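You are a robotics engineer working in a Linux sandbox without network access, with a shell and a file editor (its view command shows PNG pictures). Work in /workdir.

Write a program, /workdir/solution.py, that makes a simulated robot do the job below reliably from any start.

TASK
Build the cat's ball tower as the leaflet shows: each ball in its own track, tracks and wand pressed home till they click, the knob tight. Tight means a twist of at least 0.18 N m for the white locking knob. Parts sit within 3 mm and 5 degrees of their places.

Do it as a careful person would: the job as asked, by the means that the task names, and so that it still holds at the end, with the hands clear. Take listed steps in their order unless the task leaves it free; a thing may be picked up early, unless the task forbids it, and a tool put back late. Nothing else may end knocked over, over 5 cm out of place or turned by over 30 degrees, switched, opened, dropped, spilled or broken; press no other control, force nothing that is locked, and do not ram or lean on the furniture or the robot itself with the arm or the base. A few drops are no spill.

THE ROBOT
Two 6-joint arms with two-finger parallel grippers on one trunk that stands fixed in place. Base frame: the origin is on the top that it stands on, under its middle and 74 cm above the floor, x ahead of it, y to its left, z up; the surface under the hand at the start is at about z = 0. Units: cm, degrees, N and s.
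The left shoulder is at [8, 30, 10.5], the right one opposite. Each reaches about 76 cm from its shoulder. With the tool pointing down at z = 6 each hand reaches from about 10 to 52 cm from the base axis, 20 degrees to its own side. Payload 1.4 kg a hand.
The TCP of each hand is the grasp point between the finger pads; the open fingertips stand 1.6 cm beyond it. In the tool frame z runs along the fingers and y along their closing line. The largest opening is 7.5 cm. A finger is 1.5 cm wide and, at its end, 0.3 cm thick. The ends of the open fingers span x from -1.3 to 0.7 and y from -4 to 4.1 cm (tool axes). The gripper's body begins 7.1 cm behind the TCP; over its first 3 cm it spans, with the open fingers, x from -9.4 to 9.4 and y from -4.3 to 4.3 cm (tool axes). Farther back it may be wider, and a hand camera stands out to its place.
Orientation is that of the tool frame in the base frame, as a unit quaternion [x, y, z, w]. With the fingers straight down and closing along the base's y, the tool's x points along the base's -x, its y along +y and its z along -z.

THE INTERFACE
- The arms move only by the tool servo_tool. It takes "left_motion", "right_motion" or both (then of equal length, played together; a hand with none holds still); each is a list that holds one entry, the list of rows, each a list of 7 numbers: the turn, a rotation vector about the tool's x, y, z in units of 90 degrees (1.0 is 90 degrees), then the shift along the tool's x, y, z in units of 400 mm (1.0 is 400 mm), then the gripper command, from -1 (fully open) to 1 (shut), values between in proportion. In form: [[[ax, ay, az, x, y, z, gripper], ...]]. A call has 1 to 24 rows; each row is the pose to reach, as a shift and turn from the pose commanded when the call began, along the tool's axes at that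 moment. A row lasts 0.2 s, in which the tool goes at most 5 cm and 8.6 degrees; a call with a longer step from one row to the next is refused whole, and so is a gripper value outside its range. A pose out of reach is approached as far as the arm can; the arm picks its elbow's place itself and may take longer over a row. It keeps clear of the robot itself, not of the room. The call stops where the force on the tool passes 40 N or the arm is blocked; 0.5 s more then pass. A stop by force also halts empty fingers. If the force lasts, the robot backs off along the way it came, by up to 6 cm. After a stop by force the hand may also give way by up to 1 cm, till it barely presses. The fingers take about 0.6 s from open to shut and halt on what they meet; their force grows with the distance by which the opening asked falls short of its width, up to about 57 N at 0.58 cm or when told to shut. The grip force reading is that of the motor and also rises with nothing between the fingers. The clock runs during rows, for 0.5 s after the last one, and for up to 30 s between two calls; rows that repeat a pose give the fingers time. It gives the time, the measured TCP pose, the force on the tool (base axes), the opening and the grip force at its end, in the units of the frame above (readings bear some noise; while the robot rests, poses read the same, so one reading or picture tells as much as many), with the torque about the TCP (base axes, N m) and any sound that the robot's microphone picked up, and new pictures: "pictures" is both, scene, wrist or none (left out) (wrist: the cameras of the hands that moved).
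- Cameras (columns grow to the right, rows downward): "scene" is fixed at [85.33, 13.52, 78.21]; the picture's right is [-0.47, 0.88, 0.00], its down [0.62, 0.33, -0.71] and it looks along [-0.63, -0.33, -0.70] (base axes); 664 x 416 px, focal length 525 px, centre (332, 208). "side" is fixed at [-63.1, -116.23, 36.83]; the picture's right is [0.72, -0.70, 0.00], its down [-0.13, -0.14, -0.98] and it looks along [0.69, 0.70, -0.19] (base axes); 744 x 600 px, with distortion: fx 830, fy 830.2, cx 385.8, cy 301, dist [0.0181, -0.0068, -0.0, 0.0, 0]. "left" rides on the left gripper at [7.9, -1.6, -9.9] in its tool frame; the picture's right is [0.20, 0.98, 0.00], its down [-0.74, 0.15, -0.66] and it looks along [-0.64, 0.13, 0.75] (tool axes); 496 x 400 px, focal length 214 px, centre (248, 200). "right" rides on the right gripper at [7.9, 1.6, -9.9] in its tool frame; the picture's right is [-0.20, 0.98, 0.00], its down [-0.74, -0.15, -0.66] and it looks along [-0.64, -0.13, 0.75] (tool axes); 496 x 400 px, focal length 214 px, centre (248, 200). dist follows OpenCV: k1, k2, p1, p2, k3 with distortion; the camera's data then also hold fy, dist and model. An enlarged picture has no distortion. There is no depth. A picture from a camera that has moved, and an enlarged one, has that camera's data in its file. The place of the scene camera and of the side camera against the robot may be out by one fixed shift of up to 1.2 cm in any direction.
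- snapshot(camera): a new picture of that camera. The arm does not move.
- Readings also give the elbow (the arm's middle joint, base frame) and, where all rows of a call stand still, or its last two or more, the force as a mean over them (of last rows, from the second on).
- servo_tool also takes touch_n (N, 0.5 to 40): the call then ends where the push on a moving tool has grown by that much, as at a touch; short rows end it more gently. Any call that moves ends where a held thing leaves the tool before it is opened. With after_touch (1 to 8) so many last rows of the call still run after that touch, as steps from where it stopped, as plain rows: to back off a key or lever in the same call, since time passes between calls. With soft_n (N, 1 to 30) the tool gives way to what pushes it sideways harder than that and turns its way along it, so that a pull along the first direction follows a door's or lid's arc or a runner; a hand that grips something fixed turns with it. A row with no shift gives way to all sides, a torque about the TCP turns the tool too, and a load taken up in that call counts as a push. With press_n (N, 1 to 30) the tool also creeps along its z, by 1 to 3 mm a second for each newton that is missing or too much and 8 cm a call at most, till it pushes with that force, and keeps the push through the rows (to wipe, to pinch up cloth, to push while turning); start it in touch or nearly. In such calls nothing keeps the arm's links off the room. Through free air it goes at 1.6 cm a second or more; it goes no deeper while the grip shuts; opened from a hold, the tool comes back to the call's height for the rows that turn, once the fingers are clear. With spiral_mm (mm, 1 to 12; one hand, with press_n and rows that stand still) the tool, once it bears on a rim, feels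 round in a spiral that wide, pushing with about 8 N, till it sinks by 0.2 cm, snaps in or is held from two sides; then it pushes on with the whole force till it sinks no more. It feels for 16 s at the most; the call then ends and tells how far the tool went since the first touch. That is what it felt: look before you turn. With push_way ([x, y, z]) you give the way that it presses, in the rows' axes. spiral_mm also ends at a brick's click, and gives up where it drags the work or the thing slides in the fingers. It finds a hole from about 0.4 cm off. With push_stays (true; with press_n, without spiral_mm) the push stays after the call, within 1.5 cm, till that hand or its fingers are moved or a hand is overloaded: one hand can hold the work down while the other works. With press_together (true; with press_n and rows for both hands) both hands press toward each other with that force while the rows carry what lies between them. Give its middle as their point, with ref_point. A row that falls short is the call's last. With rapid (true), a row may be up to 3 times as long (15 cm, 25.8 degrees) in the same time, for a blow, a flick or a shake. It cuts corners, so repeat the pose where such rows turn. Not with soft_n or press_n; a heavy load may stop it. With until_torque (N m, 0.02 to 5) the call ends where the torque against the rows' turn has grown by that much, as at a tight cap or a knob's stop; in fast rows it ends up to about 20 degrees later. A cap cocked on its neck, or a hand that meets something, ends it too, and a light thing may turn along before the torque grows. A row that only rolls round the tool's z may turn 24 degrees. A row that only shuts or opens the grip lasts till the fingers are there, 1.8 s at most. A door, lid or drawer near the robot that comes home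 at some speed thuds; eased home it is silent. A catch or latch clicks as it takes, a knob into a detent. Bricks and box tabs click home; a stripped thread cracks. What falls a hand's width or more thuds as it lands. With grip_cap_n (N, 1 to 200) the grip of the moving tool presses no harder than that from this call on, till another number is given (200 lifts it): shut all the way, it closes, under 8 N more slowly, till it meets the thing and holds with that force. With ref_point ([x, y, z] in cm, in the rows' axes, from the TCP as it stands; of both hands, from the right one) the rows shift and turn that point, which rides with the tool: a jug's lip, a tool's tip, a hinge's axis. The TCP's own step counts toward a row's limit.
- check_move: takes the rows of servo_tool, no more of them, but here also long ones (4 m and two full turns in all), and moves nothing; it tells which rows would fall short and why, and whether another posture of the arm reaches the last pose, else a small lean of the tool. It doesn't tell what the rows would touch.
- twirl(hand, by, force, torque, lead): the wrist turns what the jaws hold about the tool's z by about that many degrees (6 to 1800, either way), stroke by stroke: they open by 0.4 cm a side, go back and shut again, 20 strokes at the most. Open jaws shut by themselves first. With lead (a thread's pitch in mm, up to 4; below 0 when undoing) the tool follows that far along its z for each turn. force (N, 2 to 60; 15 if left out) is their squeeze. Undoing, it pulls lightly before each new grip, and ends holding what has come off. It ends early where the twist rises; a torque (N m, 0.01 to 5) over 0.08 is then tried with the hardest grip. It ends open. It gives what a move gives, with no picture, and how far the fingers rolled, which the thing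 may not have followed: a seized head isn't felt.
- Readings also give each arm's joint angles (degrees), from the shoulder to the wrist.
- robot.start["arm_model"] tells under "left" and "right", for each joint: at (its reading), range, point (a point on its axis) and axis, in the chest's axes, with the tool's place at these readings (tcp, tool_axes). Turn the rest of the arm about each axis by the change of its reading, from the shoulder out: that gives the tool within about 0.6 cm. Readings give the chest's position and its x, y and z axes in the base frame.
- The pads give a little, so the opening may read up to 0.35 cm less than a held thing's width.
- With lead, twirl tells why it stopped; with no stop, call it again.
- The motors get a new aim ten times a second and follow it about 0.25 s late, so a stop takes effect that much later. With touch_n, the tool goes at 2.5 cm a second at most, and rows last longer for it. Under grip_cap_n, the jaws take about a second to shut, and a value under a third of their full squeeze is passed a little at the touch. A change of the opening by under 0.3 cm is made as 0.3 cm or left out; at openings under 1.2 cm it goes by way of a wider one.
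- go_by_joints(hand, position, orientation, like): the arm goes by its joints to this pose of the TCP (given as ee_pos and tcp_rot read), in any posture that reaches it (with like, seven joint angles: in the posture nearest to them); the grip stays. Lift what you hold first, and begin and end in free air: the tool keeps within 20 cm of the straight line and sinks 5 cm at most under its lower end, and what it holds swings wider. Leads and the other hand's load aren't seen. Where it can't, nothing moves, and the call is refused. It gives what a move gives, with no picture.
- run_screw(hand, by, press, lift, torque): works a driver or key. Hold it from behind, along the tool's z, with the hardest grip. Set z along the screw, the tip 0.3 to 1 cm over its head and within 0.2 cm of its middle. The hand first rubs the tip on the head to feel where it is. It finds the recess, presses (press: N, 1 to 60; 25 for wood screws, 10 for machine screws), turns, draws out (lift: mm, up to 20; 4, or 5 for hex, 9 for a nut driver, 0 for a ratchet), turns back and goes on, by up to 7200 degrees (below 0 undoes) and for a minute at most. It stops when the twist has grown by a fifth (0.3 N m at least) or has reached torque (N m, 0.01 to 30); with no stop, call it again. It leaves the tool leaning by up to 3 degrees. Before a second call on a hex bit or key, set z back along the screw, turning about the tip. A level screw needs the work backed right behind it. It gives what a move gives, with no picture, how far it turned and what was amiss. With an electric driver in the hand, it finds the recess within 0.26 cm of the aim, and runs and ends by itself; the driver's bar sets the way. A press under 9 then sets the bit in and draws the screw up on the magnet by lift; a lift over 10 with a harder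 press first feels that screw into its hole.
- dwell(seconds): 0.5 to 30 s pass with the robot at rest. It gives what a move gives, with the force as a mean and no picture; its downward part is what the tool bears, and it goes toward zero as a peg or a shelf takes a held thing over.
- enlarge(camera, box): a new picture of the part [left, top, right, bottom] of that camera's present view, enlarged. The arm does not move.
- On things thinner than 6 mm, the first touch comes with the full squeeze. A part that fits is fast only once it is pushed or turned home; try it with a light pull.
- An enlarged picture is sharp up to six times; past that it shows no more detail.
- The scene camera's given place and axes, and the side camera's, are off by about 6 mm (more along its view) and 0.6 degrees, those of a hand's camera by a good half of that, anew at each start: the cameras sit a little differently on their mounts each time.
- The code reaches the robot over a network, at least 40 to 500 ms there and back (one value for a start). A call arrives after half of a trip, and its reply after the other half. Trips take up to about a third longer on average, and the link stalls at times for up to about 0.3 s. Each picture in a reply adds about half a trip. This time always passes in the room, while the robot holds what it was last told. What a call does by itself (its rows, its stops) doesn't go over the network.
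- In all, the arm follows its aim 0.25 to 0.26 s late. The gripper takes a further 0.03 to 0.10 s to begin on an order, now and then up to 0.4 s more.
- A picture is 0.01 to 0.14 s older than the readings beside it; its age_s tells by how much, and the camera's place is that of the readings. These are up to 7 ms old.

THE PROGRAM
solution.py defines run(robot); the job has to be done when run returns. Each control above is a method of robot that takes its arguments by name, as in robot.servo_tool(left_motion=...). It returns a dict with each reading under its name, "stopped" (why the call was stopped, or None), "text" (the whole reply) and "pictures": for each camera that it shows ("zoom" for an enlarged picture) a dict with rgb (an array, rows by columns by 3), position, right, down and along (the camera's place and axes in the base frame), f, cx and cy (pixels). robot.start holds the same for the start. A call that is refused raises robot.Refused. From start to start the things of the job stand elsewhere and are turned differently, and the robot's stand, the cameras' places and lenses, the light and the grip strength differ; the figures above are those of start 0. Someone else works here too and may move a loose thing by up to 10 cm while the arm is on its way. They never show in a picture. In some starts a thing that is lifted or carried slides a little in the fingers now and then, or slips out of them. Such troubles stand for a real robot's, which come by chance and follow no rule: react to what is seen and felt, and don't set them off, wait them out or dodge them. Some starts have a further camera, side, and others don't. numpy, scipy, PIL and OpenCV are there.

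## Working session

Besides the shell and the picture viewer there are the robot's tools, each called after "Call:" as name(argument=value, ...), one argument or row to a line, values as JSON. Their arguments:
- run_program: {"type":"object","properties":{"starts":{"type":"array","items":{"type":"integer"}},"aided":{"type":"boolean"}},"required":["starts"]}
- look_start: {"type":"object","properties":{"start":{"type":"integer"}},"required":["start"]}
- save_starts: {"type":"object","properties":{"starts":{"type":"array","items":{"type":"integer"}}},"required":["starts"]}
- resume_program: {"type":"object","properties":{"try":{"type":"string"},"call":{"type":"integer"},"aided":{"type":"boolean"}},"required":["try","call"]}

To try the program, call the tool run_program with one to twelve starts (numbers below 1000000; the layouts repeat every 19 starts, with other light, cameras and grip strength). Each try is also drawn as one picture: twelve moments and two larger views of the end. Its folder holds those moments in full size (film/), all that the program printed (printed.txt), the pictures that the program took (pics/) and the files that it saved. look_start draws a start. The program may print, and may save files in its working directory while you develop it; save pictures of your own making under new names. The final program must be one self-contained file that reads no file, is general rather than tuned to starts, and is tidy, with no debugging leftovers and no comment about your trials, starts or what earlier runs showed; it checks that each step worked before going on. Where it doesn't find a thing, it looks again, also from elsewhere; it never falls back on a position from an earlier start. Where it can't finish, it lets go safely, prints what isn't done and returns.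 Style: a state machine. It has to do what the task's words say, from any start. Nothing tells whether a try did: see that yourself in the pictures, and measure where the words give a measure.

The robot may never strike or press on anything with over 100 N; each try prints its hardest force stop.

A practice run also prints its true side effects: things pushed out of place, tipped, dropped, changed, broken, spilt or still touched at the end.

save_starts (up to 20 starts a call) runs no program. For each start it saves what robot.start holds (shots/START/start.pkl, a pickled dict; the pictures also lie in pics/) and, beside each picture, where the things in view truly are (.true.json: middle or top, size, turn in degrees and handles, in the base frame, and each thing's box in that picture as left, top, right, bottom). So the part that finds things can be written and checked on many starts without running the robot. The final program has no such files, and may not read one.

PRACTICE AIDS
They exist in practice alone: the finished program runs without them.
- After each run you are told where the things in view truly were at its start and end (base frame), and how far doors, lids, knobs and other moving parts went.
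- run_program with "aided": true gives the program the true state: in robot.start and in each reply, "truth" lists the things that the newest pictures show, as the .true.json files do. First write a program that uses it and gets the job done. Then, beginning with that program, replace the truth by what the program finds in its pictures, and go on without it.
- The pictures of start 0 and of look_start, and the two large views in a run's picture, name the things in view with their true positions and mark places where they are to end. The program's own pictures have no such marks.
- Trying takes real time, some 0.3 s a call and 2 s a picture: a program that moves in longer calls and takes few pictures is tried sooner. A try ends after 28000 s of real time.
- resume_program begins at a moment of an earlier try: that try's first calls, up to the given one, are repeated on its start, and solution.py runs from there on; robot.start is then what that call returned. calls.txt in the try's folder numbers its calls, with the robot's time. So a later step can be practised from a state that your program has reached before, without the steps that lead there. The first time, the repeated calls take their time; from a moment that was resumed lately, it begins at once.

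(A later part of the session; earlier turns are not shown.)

Call:
run_program(
  starts=[102,103,108,109,110,111,112,113,114,115,116,117],
  aided=true,
)

```text
start 102: the program ran to its end; ended at 918 s after 505 calls; force stops 0; side effects: none; picture: runs/028_start102/film.png
truly, at the start (base frame, cm): purple track foot middle [27.8, -25.6, 3.0], turned 47.0 degrees; yellow track ball middle [20.8, -55.8, 2.2], turned -88.0 degrees; pink track ball middle [21.1, -63.8, 2.2], turned -88.0 degrees; green track ball middle [20.5, -47.8, 2.2], turned -88.0 degrees; blue track cover middle [32.9, 14.7, 1.3], turned -72.0 degrees; teal track middle [23.7, 1.7, 3.2], turned -72.0 degrees; orange track middle [34.1, -50.3, 4.1], turned -88.0 degrees; white locking knob middle [30.1, -63.5, 1.7], turned -88.0 degrees; red teaser wand middle [39.6, -63.6, 5.2], turned -88.0 degrees; ball tower leaflet middle [58.5, -29.6, 13.3], turned -91.0 degrees; purple t-shirt middle [59.2, 23.8, 4.4], its own corners (two of the hem, then the upper outer ends) [[49.8, 23.0, 0.3], [60.2, 25.6, 0.2], [51.1, 10.9, 1.2], [52.3, 29.7, 0.1]], the middle of its top edge [70.2, 20.6, 0.5], 12% lying open; white track tray middle [27.3, 6.6, 0.6], turned -72.0 degrees; grey ball tray middle [30.3, -55.4, 0.9], turned -88.0 degrees; mainboard middle [22.0, 23.4, -25.5], turned -90.0 degrees; black mainboard tray middle [25.0, 25.4, -27.8], turned -90.0 degrees; beige component tray middle [25.0, -29.8, -27.6], turned -90.0 degrees
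truly, at the end (base frame, cm): purple track foot middle [27.8, -26.0, 3.0], turned 46.0 degrees; yellow track ball middle [34.6, -24.5, 2.5], turned -13.0 degrees; pink track ball middle [33.2, -24.4, 7.1], turned -19.0 degrees; green track ball middle [32.2, -25.0, 11.7], turned -41.0 degrees; blue track cover middle [27.8, -26.0, 15.0], turned -122.0 degrees; teal track middle [27.8, -26.0, 7.7], turned -124.0 degrees; orange track middle [27.8, -26.0, 13.2], turned -39.0 degrees; white locking knob middle [27.8, -26.0, 17.2], turned 22.0 degrees; red teaser wand middle [27.8, -26.0, 22.0], turned -31.0 degrees; grey ball tray middle [30.3, -55.4, 0.9], turned -88.0 degrees
truly, parts that move: brown mailer right outer wall turns from 90 (shut) to 0 (open) degrees: -0 at the start, -0 to -0 on the way, -0 at the end
450 The knob is tight: it stood 0.38 N m.
505 The ball tower is built.

start 103: the program ran to its end; ended at 709 s after 289 calls; force stops 0; side effects: none; picture: runs/028_start103/film.png
truly, at the start (base frame, cm): purple track foot middle [28.7, 11.6, 3.0], turned 124.0 degrees; yellow track ball middle [18.7, -15.5, 2.2], turned -91.0 degrees; pink track ball middle [18.6, -23.5, 2.2], turned -91.0 degrees; green track ball middle [18.8, -7.5, 2.2], turned -91.0 degrees; blue track cover middle [38.9, 46.2, 1.3], turned -92.0 degrees; teal track middle [25.7, 37.3, 3.2], turned -92.0 degrees; orange track middle [32.2, -10.6, 4.1], turned -91.0 degrees; white locking knob middle [27.6, -23.6, 1.7], turned -91.0 degrees; red teaser wand middle [37.1, -24.2, 5.2], turned -91.0 degrees; white track tray middle [30.9, 40.6, 0.6], turned -92.0 degrees; grey ball tray middle [28.2, -15.6, 0.9], turned -91.0 degrees;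 ball tower leaflet middle [58.4, 14.3, 13.3], turned -90.0 degrees; purple t-shirt middle [59.2, 63.8, 4.4], its own corners (two of the hem, then the upper outer ends) [[49.8, 63.0, 0.3], [60.2, 65.6, 0.2], [51.1, 50.9, 1.2], [52.3, 69.7, 0.1]], the middle of its top edge [70.2, 60.6, 0.5], 12% lying open; model tower middle [83.0, 33.0, 0.6], turned -172.0 degrees
truly, at the end (base frame, cm): purple track foot middle [28.7, 11.6, 3.0], turned 125.0 degrees; yellow track ball middle [25.3, 5.8, 2.5], turned -52.0 degrees; pink track ball middle [25.8, 6.8, 7.1], turned -5.0 degrees; green track ball middle [18.8, -7.5, 2.2], turned -91.0 degrees; blue track cover middle [38.9, 46.2, 1.3], turned -92.0 degrees; teal track middle [28.7, 11.6, 7.7], turned -153.0 degrees; orange track middle [32.2, -10.7, 4.1], turned -91.0 degrees; white locking knob middle [27.6, -23.6, 1.7], turned -91.0 degrees; red teaser wand middle [37.1, -24.2, 5.2], turned -91.0 degrees; white track tray middle [30.9, 40.6, 0.6], turned -92.0 degrees; grey ball tray middle [28.2, -15.6, 0.9], turned -91.0 degrees
40 align: the foot is not where it was
51 carry_over: the foot is not where it was
62 carry_over: the yellow ball is not yet over its seat
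64 carry_over: the foot is not where it was
83 align: the foot is not where it was
94 carry_over: the yellow ball is not yet over its seat
96 carry_over: the foot is not where it was
195 carry_over: the foot is not where it was
206 carry_over: the foot is not where it was
218 carry_over: the foot is not where it was
231 carry_over: the foot is not where it was
244 carry_over: the foot is not where it was
257 carry_over: the foot is not where it was
269 carry_over: the foot is not where it was
282 carry_over: the foot is not where it was
282 Not done: orange track, green ball, cover, knob, wand

start 108: the program ran to its end; ended at 1369 s after 794 calls; force stops 0; side effects: none; picture: runs/028_start108/film.png
truly, at the start (base frame, cm): purple track foot middle [25.0, 15.8, 3.0], turned 147.0 degrees; yellow track ball middle [19.9, -14.4, 2.2], turned -96.0 degrees; pink track ball middle [19.1, -22.3, 2.2], turned -96.0 degrees; green track ball middle [20.7, -6.4, 2.2], turned -96.0 degrees; blue track cover middle [37.6, 49.4, 1.3], turned -98.0 degrees; teal track middle [23.6, 41.8, 3.2], turned -98.0 degrees; orange track middle [33.9, -10.7, 4.1], turned -96.0 degrees; white locking knob middle [28.1, -23.2, 1.7], turned -96.0 degrees; red teaser wand middle [37.5, -24.7, 5.2], turned -96.0 degrees; grey ball tray middle [29.4, -15.3, 0.9], turned -96.0 degrees; white track tray middle [29.0, 44.6, 0.6], turned -98.0 degrees; ball tower leaflet middle [56.4, 14.1, 13.3], turned -91.0 degrees; purple t-shirt middle [59.2, 63.8, 4.4], its own corners (two of the hem, then the upper outer ends) [[49.8, 63.0, 0.3], [60.2, 65.6, 0.2], [51.1, 50.9, 1.2], [52.3, 69.7, 0.1]], the middle of its top edge [70.2, 60.6, 0.5], 12% lying open
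truly, at the end (base frame, cm): purple track foot middle [25.3, 15.5, 3.0], turned 145.0 degrees; yellow track ball middle [22.5, 9.4, 2.5], turned -78.0 degrees; pink track ball middle [22.9, 10.5, 7.1], turned -10.0 degrees; green track ball middle [28.7, 12.7, 11.7], turned -66.0 degrees; blue track cover middle [25.3, 15.6, 15.0], turned 161.0 degrees; teal track middle [25.3, 15.5, 7.7], turned -171.0 degrees; orange track middle [25.3, 15.5, 13.2], turned -80.0 degrees; white locking knob middle [25.3, 15.5, 17.2], turned -36.0 degrees; red teaser wand middle [25.3, 15.5, 22.0], turned -73.0 degrees; white track tray middle [29.0, 44.6, 0.6], turned -98.0 degrees; grey ball tray middle [29.4, -15.3, 0.9], turned -96.0 degrees
88 approach: something is in the way to the pink ball
238 approach: something is in the way to the knob
707 The knob is tight: it stood 0.40 N m.
720 approach: something is in the way to the wand
763 carry_over: the foot is not where it was
794 The ball tower is built.

start 109: the program ran to its end; ended at 1295 s after 620 calls; force stops 0; side effects: none; picture: runs/028_start109/film.png
truly, at the start (base frame, cm): purple track foot middle [29.0, -23.5, 3.0], turned 26.0 degrees; yellow track ball middle [19.3, -53.8, 2.2], turned -86.0 degrees; pink track ball middle [19.8, -61.8, 2.2], turned -86.0 degrees; green track ball middle [18.7, -45.8, 2.2], turned -86.0 degrees; blue track cover middle [34.7, 10.8, 1.3], turned -93.0 degrees; teal track middle [21.3, 2.1, 3.2], turned -93.0 degrees; orange track middle [32.4, -47.8, 4.1], turned -86.0 degrees; white locking knob middle [28.8, -61.1, 1.7], turned -86.0 degrees; red teaser wand middle [38.3, -60.9, 5.2], turned -86.0 degrees; ball tower leaflet middle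 [56.1, -28.0, 13.3], turned -87.0 degrees; purple t-shirt middle [59.2, 23.8, 4.4], its own corners (two of the hem, then the upper outer ends) [[49.8, 23.0, 0.3], [60.2, 25.6, 0.2], [51.1, 10.9, 1.2], [52.3, 29.7, 0.1]], the middle of its top edge [70.2, 20.6, 0.5], 12% lying open; grey ball tray middle [28.7, -53.1, 0.9], turned -86.0 degrees; white track tray middle [26.5, 5.3, 0.6], turned -93.0 degrees; game token middle [80.0, -40.0, -0.3], turned 90.0 degrees; game token middle [80.0, -40.0, -0.8], turned 60.0 degrees; game token middle [80.0, -40.0, -1.2], turned 30.0 degrees
truly, at the end (base frame, cm): purple track foot middle [29.2, -23.9, 3.0], turned 26.0 degrees; yellow track ball middle [35.5, -21.5, 2.5], turned -8.0 degrees; pink track ball middle [34.5, -22.3, 7.1], turned -3.0 degrees; green track ball middle [33.5, -23.1, 11.7], turned -19.0 degrees; blue track cover middle [29.1, -23.9, 15.0], turned 176.0 degrees; teal track middle [29.2, -23.9, 7.7], turned -142.0 degrees; orange track middle [29.2, -23.9, 13.2], turned -36.0 degrees; white locking knob middle [29.2, -23.9, 17.2], turned 0.0 degrees; red teaser wand middle [29.2, -23.9, 22.0], turned -28.0 degrees; grey ball tray middle [28.7, -53.1, 0.9], turned -86.0 degrees
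truly, parts that move: brown mailer right front ear turns from 90 (shut) to 0 (open) degrees: -0 at the start, -0 to -0 on the way, -0 at the end
179 approach: something is in the way to the cover
497 The knob is tight: it stood 0.40 N m.
582 insert: the wand does not find its seat
620 The ball tower is built.

start 110: the program ran to its end; ended at 1185 s after 657 calls; force stops 0; side effects: none; picture: runs/028_start110/film.png
truly, at the start (base frame, cm): purple track foot middle [28.9, 17.9, 3.0], turned 172.0 degrees; yellow track ball middle [19.5, -13.7, 2.2], turned -91.0 degrees; pink track ball middle [19.4, -21.7, 2.2], turned -91.0 degrees; green track ball middle [19.6, -5.7, 2.2], turned -91.0 degrees; blue track cover middle [36.7, 54.9, 1.3], turned -85.0 degrees; teal track middle [24.7, 44.4, 3.2], turned -85.0 degrees; orange track middle [33.1, -8.9, 4.1], turned -91.0 degrees; white locking knob middle [28.4, -21.8, 1.7], turned -91.0 degrees; red teaser wand middle [37.9, -22.5, 5.2], turned -91.0 degrees; ball tower leaflet middle [57.2, 17.1, 13.3], turned -90.0 degrees; grey ball tray middle [29.0, -13.9, 0.9], turned -91.0 degrees; white track tray middle [29.4, 48.3, 0.6], turned -85.0 degrees; purple t-shirt middle [59.2, 63.8, 4.4], its own corners (two of the hem, then the upper outer ends) [[49.8, 63.0, 0.3], [60.2, 65.6, 0.2], [51.1, 50.9, 1.2], [52.3, 69.7, 0.1]], the middle of its top edge [70.2, 60.6, 0.5], 12% lying open; test frame middle [25.0, 37.8, -26.7], turned -90.0 degrees; red memory module middle [19.5, 19.7, -26.4], turned -90.0 degrees; model tower middle [83.0, 33.0, 0.6], turned -172.0 degrees
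truly, at the end (base frame, cm): purple track foot middle [28.9, 17.7, 3.0], turned 171.0 degrees; yellow track ball middle [34.8, 14.6, 2.5], turned -46.0 degrees; pink track ball middle [26.5, 12.9, 7.1], turned -3.0 degrees; green track ball middle [33.0, 16.3, 11.7], turned -48.0 degrees; blue track cover middle [29.0, 17.7, 15.0], turned -152.0 degrees; teal track middle [28.9, 17.7, 7.7], turned -150.0 degrees; orange track middle [28.9, 17.7, 13.2], turned -64.0 degrees; white locking knob middle [28.9, 17.7, 17.2], turned -10.0 degrees; red teaser wand middle [28.9, 17.7, 22.0], turned -39.0 degrees; white track tray middle [29.4, 48.3, 0.6], turned -85.0 degrees
101 approach: something is in the way to the pink ball
514 The knob is tight: it stood 0.34 N m.
528 approach: something is in the way to the wand
657 The ball tower is built.

start 111: the program ran to its end; ended at 909 s after 535 calls; force stops 0; side effects: none; picture: runs/028_start111/film.png
truly, at the start (base frame, cm): purple track foot middle [24.1, -21.9, 3.0], turned 10.0 degrees; yellow track ball middle [18.3, -53.2, 2.2], turned -100.0 degrees; pink track ball middle [16.9, -61.1, 2.2], turned -100.0 degrees; green track ball middle [19.7, -45.3, 2.2], turned -100.0 degrees; blue track cover middle [36.3, 13.2, 1.3], turned -102.0 degrees; teal track middle [21.9, 6.5, 3.2], turned -102.0 degrees; orange track middle [32.5, -50.6, 4.1], turned -100.0 degrees; white locking knob middle [25.8, -62.6, 1.7], turned -100.0 degrees; red teaser wand middle [35.1, -64.7, 5.2], turned -100.0 degrees; ball tower leaflet middle [57.3, -26.2, 13.3], turned -92.0 degrees; purple t-shirt middle [59.2, 23.8, 4.4], its own corners (two of the hem, then the upper outer ends) [[49.8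, 23.0, 0.3], [60.2, 25.6, 0.2], [51.1, 10.9, 1.2], [52.3, 29.7, 0.1]], the middle of its top edge [70.2, 20.6, 0.5], 12% lying open; white track tray middle [27.5, 8.9, 0.6], turned -102.0 degrees; grey ball tray middle [27.7, -54.8, 0.9], turned -100.0 degrees; beige component tray middle [25.0, -29.8, -27.6], turned -90.0 degrees; game token middle [80.0, -40.0, -0.3], turned 90.0 degrees
truly, at the end (base frame, cm): purple track foot middle [24.2, -22.5, 3.0], turned 9.0 degrees; yellow track ball middle [30.5, -19.9, 2.5], turned -13.0 degrees; pink track ball middle [29.4, -20.6, 7.1], turned -4.0 degrees; green track ball middle [28.5, -21.4, 11.7], turned -7.0 degrees; blue track cover middle [24.2, -22.5, 15.0], turned -134.0 degrees; teal track middle [24.2, -22.5, 7.7], turned -146.0 degrees; orange track middle [24.2, -22.5, 13.2], turned -36.0 degrees; white locking knob middle [24.2, -22.5, 17.2], turned 17.0 degrees; red teaser wand middle [24.2, -22.5, 22.0], turned -25.0 degrees; grey ball tray middle [27.6, -54.8, 0.9], turned -100.0 degrees
492 The knob is tight: it stood 0.42 N m.
535 The ball tower is built.

start 112: the program ran to its end; ended at 969 s after 559 calls; force stops 0; side effects: none; picture: runs/028_start112/film.png
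truly, at the start (base frame, cm): purple track foot middle [29.2, -28.4, 3.0], turned -15.0 degrees; yellow track ball middle [21.5, -56.2, 2.2], turned -88.0 degrees; pink track ball middle [21.8, -64.2, 2.2], turned -88.0 degrees; green track ball middle [21.3, -48.2, 2.2], turned -88.0 degrees; blue track cover middle [35.8, 10.6, 1.3], turned -104.0 degrees; teal track middle [21.0, 4.6, 3.2], turned -104.0 degrees; orange track middle [34.9, -50.8, 4.1], turned -88.0 degrees; white locking knob middle [30.8, -63.9, 1.7], turned -88.0 degrees; red teaser wand middle [40.3, -64.2, 5.2], turned -88.0 degrees; ball tower leaflet middle [57.1, -25.7, 13.3], turned -90.0 degrees; purple t-shirt middle [59.2, 23.8, 4.4], its own corners (two of the hem, then the upper outer ends) [[49.8, 23.0, 0.3], [60.2, 25.6, 0.2], [51.1, 10.9, 1.2], [52.3, 29.7, 0.1]], the middle of its top edge [70.2, 20.6, 0.5], 12% lying open; white track tray middle [26.7, 6.7, 0.6], turned -104.0 degrees; grey ball tray middle [31.0, -55.9, 0.9], turned -88.0 degrees; mainboard middle [22.0, 23.4, -25.5], turned -90.0 degrees; yellow power module middle [24.5, -30.8, -26.4], turned -90.0 degrees; black mainboard tray middle [25.0, 25.4, -27.8], turned -90.0 degrees
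truly, at the end (base frame, cm): purple track foot middle [28.9, -28.5, 3.0], turned -16.0 degrees; yellow track ball middle [35.6, -27.5, 2.5], turned -21.0 degrees; pink track ball middle [34.4, -27.8, 7.1], turned -24.0 degrees; green track ball middle [33.4, -27.9, 11.7], turned -32.0 degrees; blue track cover middle [28.9, -28.4, 15.0], turned 152.0 degrees; teal track middle [28.9, -28.5, 7.7], turned -171.0 degrees; orange track middle [28.9, -28.5, 13.2], turned -48.0 degrees; white locking knob middle [28.9, -28.5, 17.2], turned 12.0 degrees; red teaser wand middle [28.9, -28.5, 22.0], turned -38.0 degrees; grey ball tray middle [31.0, -55.9, 0.9], turned -88.0 degrees
truly, parts that move: brown mailer right outer wall turns from 90 (shut) to 0 (open) degrees: -0 at the start, -0 to -0 on the way, -0 at the end
177 approach: the cover has moved
187 approach: something is in the way to the cover
505 The knob is tight: it stood 0.42 N m.
559 The ball tower is built.

start 113: the program ran to its end; ended at 960 s after 587 calls; force stops 0; side effects: none; picture: runs/028_start113/film.png
truly, at the start (base frame, cm): purple track foot middle [29.8, -23.1, 3.0], turned 140.0 degrees; yellow track ball middle [19.9, -51.5, 2.2], turned -101.0 degrees; pink track ball middle [18.4, -59.4, 2.2], turned -101.0 degrees; green track ball middle [21.5, -43.7, 2.2], turned -101.0 degrees; blue track cover middle [35.5, 10.8, 1.3], turned -101.0 degrees; teal track middle [21.1, 3.9, 3.2], turned -101.0 degrees; orange track middle [34.1, -49.2, 4.1], turned -101.0 degrees; white locking knob middle [27.2, -61.1, 1.7], turned -101.0 degrees; red teaser wand middle [36.4, -63.5, 5.2], turned -101.0 degrees; purple t-shirt middle [59.2, 23.8,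 4.4], its own corners (two of the hem, then the upper outer ends) [[49.8, 23.0, 0.3], [60.2, 25.6, 0.2], [51.1, 10.9, 1.2], [52.3, 29.7, 0.1]], the middle of its top edge [70.2, 20.6, 0.5], 12% lying open; grey ball tray middle [29.2, -53.4, 0.9], turned -101.0 degrees; white track tray middle [26.7, 6.4, 0.6], turned -101.0 degrees
truly, at the end (base frame, cm): purple track foot middle [30.0, -23.5, 3.0], turned 140.0 degrees; yellow track ball middle [36.6, -21.7, 2.5], turned -27.0 degrees; pink track ball middle [35.4, -22.2, 7.1], turned -20.0 degrees; green track ball middle [34.2, -22.1, 11.7], turned -46.0 degrees; blue track cover middle [30.0, -23.6, 15.0], turned -143.0 degrees; teal track middle [30.0, -23.5, 7.7], turned -154.0 degrees; orange track middle [30.0, -23.5, 13.2], turned -51.0 degrees; white locking knob middle [30.0, -23.5, 17.2], turned 8.0 degrees; red teaser wand middle [30.0, -23.5, 22.0], turned -38.0 degrees; grey ball tray middle [29.2, -53.4, 0.9], turned -101.0 degrees
185 carry_over: the cover is not in the fingers
215 carry_over: the cover is not in the fingers
535 The knob is tight: it stood 0.37 N m.
587 The ball tower is built.

start 114: the program ran to its end; ended at 895 s after 518 calls; force stops 0; side effects: none; picture: runs/028_start114/film.png
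truly, at the start (base frame, cm): purple track foot middle [24.6, -23.1, 3.0], turned -157.0 degrees; yellow track ball middle [17.0, -51.0, 2.2], turned -90.0 degrees; pink track ball middle [17.0, -59.0, 2.2], turned -90.0 degrees; green track ball middle [17.0, -43.0, 2.2], turned -90.0 degrees; blue track cover middle [32.3, 11.0, 1.3], turned -104.0 degrees; teal track middle [17.6, 4.8, 3.2], turned -104.0 degrees; orange track middle [30.5, -46.0, 4.1], turned -90.0 degrees; white locking knob middle [26.0, -59.0, 1.7], turned -90.0 degrees; red teaser wand middle [35.5, -59.5, 5.2], turned -90.0 degrees; purple t-shirt middle [54.2, 28.8, 4.4], its own corners (two of the hem, then the upper outer ends) [[44.8, 28.0, 0.3], [55.2, 30.6, 0.2], [46.1, 15.9, 1.2], [47.3, 34.7, 0.1]], the middle of its top edge [65.2, 25.6, 0.5], 12% lying open; grey ball tray middle [26.5, -51.0, 0.9], turned -90.0 degrees; white track tray middle [23.3, 7.0, 0.6], turned -104.0 degrees
truly, at the end (base frame, cm): purple track foot middle [24.6, -23.3, 3.0], turned -157.0 degrees; yellow track ball middle [30.7, -20.5, 2.5], turned -2.0 degrees; pink track ball middle [29.8, -21.2, 7.1], turned -2.0 degrees; green track ball middle [28.4, -21.1, 11.7], turned 11.0 degrees; blue track cover middle [24.6, -23.3, 15.0], turned -142.0 degrees; teal track middle [24.6, -23.3, 7.7], turned -157.0 degrees; orange track middle [24.6, -23.3, 13.2], turned -33.0 degrees; white locking knob middle [24.6, -23.3, 17.2], turned 27.0 degrees; red teaser wand middle [24.6, -23.3, 22.0], turned -23.0 degrees; grey ball tray middle [26.5, -51.0, 0.9], turned -90.0 degrees
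477 The knob is tight: it stood 0.34 N m.
518 The ball tower is built.

start 115: the program ran to its end; ended at 994 s after 525 calls; force stops 0; side effects: none; picture: runs/028_start115/film.png
truly, at the start (base frame, cm): purple track foot middle [24.8, 13.3, 3.0], turned -28.0 degrees; yellow track ball middle [17.8, -15.7, 2.2], turned -88.0 degrees; pink track ball middle [18.0, -23.7, 2.2], turned -88.0 degrees; green track ball middle [17.5, -7.7, 2.2], turned -88.0 degrees; blue track cover middle [34.9, 55.2, 1.3], turned -79.0 degrees; teal track middle [24.1, 43.5, 3.2], turned -79.0 degrees; orange track middle [31.1, -10.3, 4.1], turned -88.0 degrees; white locking knob middle [27.0, -23.4, 1.7], turned -88.0 degrees; red teaser wand middle [36.5, -23.6, 5.2], turned -88.0 degrees; grey ball tray middle [27.3, -15.4, 0.9], turned -88.0 degrees; ball tower leaflet middle [57.8, 15.5, 13.3], turned -89.0 degrees; white track tray middle [28.3, 47.9, 0.6], turned -79.0 degrees; purple t-shirt middle [59.2, 63.8, 4.4], its own corners (two of the hem, then the upper outer ends) [[49.8, 63.0, 0.3], [60.2, 65.6, 0.2], [51.1, 50.9, 1.2], [52.3, 69.7, 0.1]], the middle of its top edge [70.2, 60.6, 0.5], 12% lying open
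truly, at the end (base frame, cm): purple track foot middle [24.7, 13.0, 3.0], turned -29.0 degrees; yellow track ball middle [29.5, 8.0, 2.5], turned -56.0 degrees; green track ball middle [27.7, 9.8, 11.7], turned -55.0 degrees; blue track cover middle [24.7, 13.0, 15.0], turned -158.0 degrees; teal track middle [24.7, 13.0, 7.7], turned -156.0 degrees; orange track middle [24.7, 13.0, 13.2], turned -69.0 degrees; white locking knob middle [24.7, 13.0, 17.2], turned -19.0 degrees; red teaser wand middle [24.7, 13.0, 22.0], turned -31.0 degrees; white track tray middle [28.3, 47.9, 0.6], turned -79.0 degrees; grey ball tray middle [27.3, -15.4, 0.9], turned -88.0 degrees
468 The knob is tight: it stood 0.44 N m.
525 The ball tower is built.

start 116: the program ran to its end; ended at 1174 s after 596 calls; force stops 0; side effects: none; picture: runs/028_start116/film.png
truly, at the start (base frame, cm): purple track foot middle [28.8, 8.1, 3.0], turned -22.0 degrees; yellow track ball middle [21.5, -25.2, 2.2], turned -90.0 degrees; pink track ball middle [21.5, -33.2, 2.2], turned -90.0 degrees; green track ball middle [21.6, -17.2, 2.2], turned -90.0 degrees; blue track cover middle [38.2, 42.0, 1.3], turned -88.0 degrees; teal track middle [25.8, 32.0, 3.2], turned -88.0 degrees; orange track middle [35.1, -20.3, 4.1], turned -90.0 degrees; white locking knob middle [30.5, -33.3, 1.7], turned -90.0 degrees; red teaser wand middle [40.0, -33.9, 5.2], turned -90.0 degrees; grey ball tray middle [31.0, -25.3, 0.9], turned -90.0 degrees; white track tray middle [30.6, 35.7, 0.6], turned -88.0 degrees; ball tower leaflet middle [58.8, 5.0, 13.3], turned -91.0 degrees; purple t-shirt middle [59.2, 53.8, 4.4], its own corners (two of the hem, then the upper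 outer ends) [[49.8, 53.0, 0.3], [60.2, 55.6, 0.2], [51.1, 40.9, 1.2], [52.3, 59.7, 0.1]], the middle of its top edge [70.2, 50.6, 0.5], 12% lying open; model tower middle [83.0, 23.0, 0.6], turned -172.0 degrees
truly, at the end (base frame, cm): purple track foot middle [29.1, 7.7, 3.0], turned -22.0 degrees; yellow track ball middle [24.3, 12.3, 2.5], turned -57.0 degrees; pink track ball middle [26.4, 3.0, 7.1], turned 8.0 degrees; green track ball middle [25.8, 10.6, 11.7], turned -65.0 degrees; blue track cover middle [29.1, 7.8, 15.0], turned -155.0 degrees; teal track middle [29.1, 7.7, 7.7], turned -163.0 degrees; orange track middle [29.1, 7.7, 13.2], turned -48.0 degrees; white locking knob middle [29.1, 7.7, 17.2], turned -1.0 degrees; red teaser wand middle [29.1, 7.7, 22.0], turned -24.0 degrees; white track tray middle [30.6, 35.7, 0.6], turned -88.0 degrees; grey ball tray middle [31.0, -25.3, 0.9], turned -90.0 degrees
57 verify: the yellow ball is not seen in its place
536 The knob is tight: it stood 0.33 N m.
596 The ball tower is built.

start 117: the program ran to its end; ended at 975 s after 524 calls; force stops 0; side effects: none; picture: runs/028_start117/film.png
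truly, at the start (base frame, cm): purple track foot middle [23.7, -21.9, 3.0], turned -168.0 degrees; yellow track ball middle [18.4, -56.7, 2.2], turned -73.0 degrees; pink track ball middle [20.7, -64.4, 2.2], turned -73.0 degrees; green track ball middle [16.1, -49.1, 2.2], turned -73.0 degrees; blue track cover middle [37.1, 14.4, 1.3], turned -90.0 degrees; teal track middle [24.2, 5.0, 3.2], turned -90.0 degrees; orange track middle [29.9, -48.1, 4.1], turned -73.0 degrees; white locking knob middle [29.4, -61.8, 1.7], turned -73.0 degrees; red teaser wand middle [38.6, -59.6, 5.2], turned -73.0 degrees; ball tower leaflet middle [57.5, -25.3, 13.3], turned -90.0 degrees; purple t-shirt middle [59.2, 23.8, 4.4], its own corners (two of the hem, then the upper outer ends) [[49.8, 23.0, 0.3], [60.2, 25.6, 0.2], [51.1, 10.9, 1.2], [52.3, 29.7, 0.1]], the middle of its top edge [70.2, 20.6, 0.5], 12% lying open; white track tray middle [29.2, 8.4, 0.6], turned -90.0 degrees; grey ball tray middle [27.5, -54.0, 0.9], turned -73.0 degrees; black mainboard tray middle [25.0, 25.4, -27.8], turned -90.0 degrees; beige component tray middle [25.0, -29.8, -27.6], turned -90.0 degrees; game token middle [80.0, -40.0, -0.3], turned 90.0 degrees
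truly, at the end (base frame, cm): purple track foot middle [23.9, -21.9, 3.0], turned -169.0 degrees; yellow track ball middle [30.1, -19.5, 2.5], turned 14.0 degrees; pink track ball middle [29.2, -20.2, 7.1], turned 30.0 degrees; green track ball middle [27.9, -20.7, 11.7], turned 25.0 degrees; blue track cover middle [23.8, -21.9, 15.0], turned -123.0 degrees; teal track middle [23.9, -21.9, 7.7], turned -130.0 degrees; orange track middle [23.9, -21.9, 13.2], turned -14.0 degrees; white locking knob middle [23.9, -21.9, 17.2], turned 30.0 degrees; red teaser wand middle [23.9, -21.9, 22.0], turned -7.0 degrees; grey ball tray middle [27.5, -54.0, 0.9], turned -73.0 degrees
truly, parts that move: brown mailer right front ear turns from 90 (shut) to 0 (open) degrees: -0 at the start, -0 to -0 on the way, -0 at the end
473 The knob is tight: it stood 0.39 N m.
524 The ball tower is built.
```

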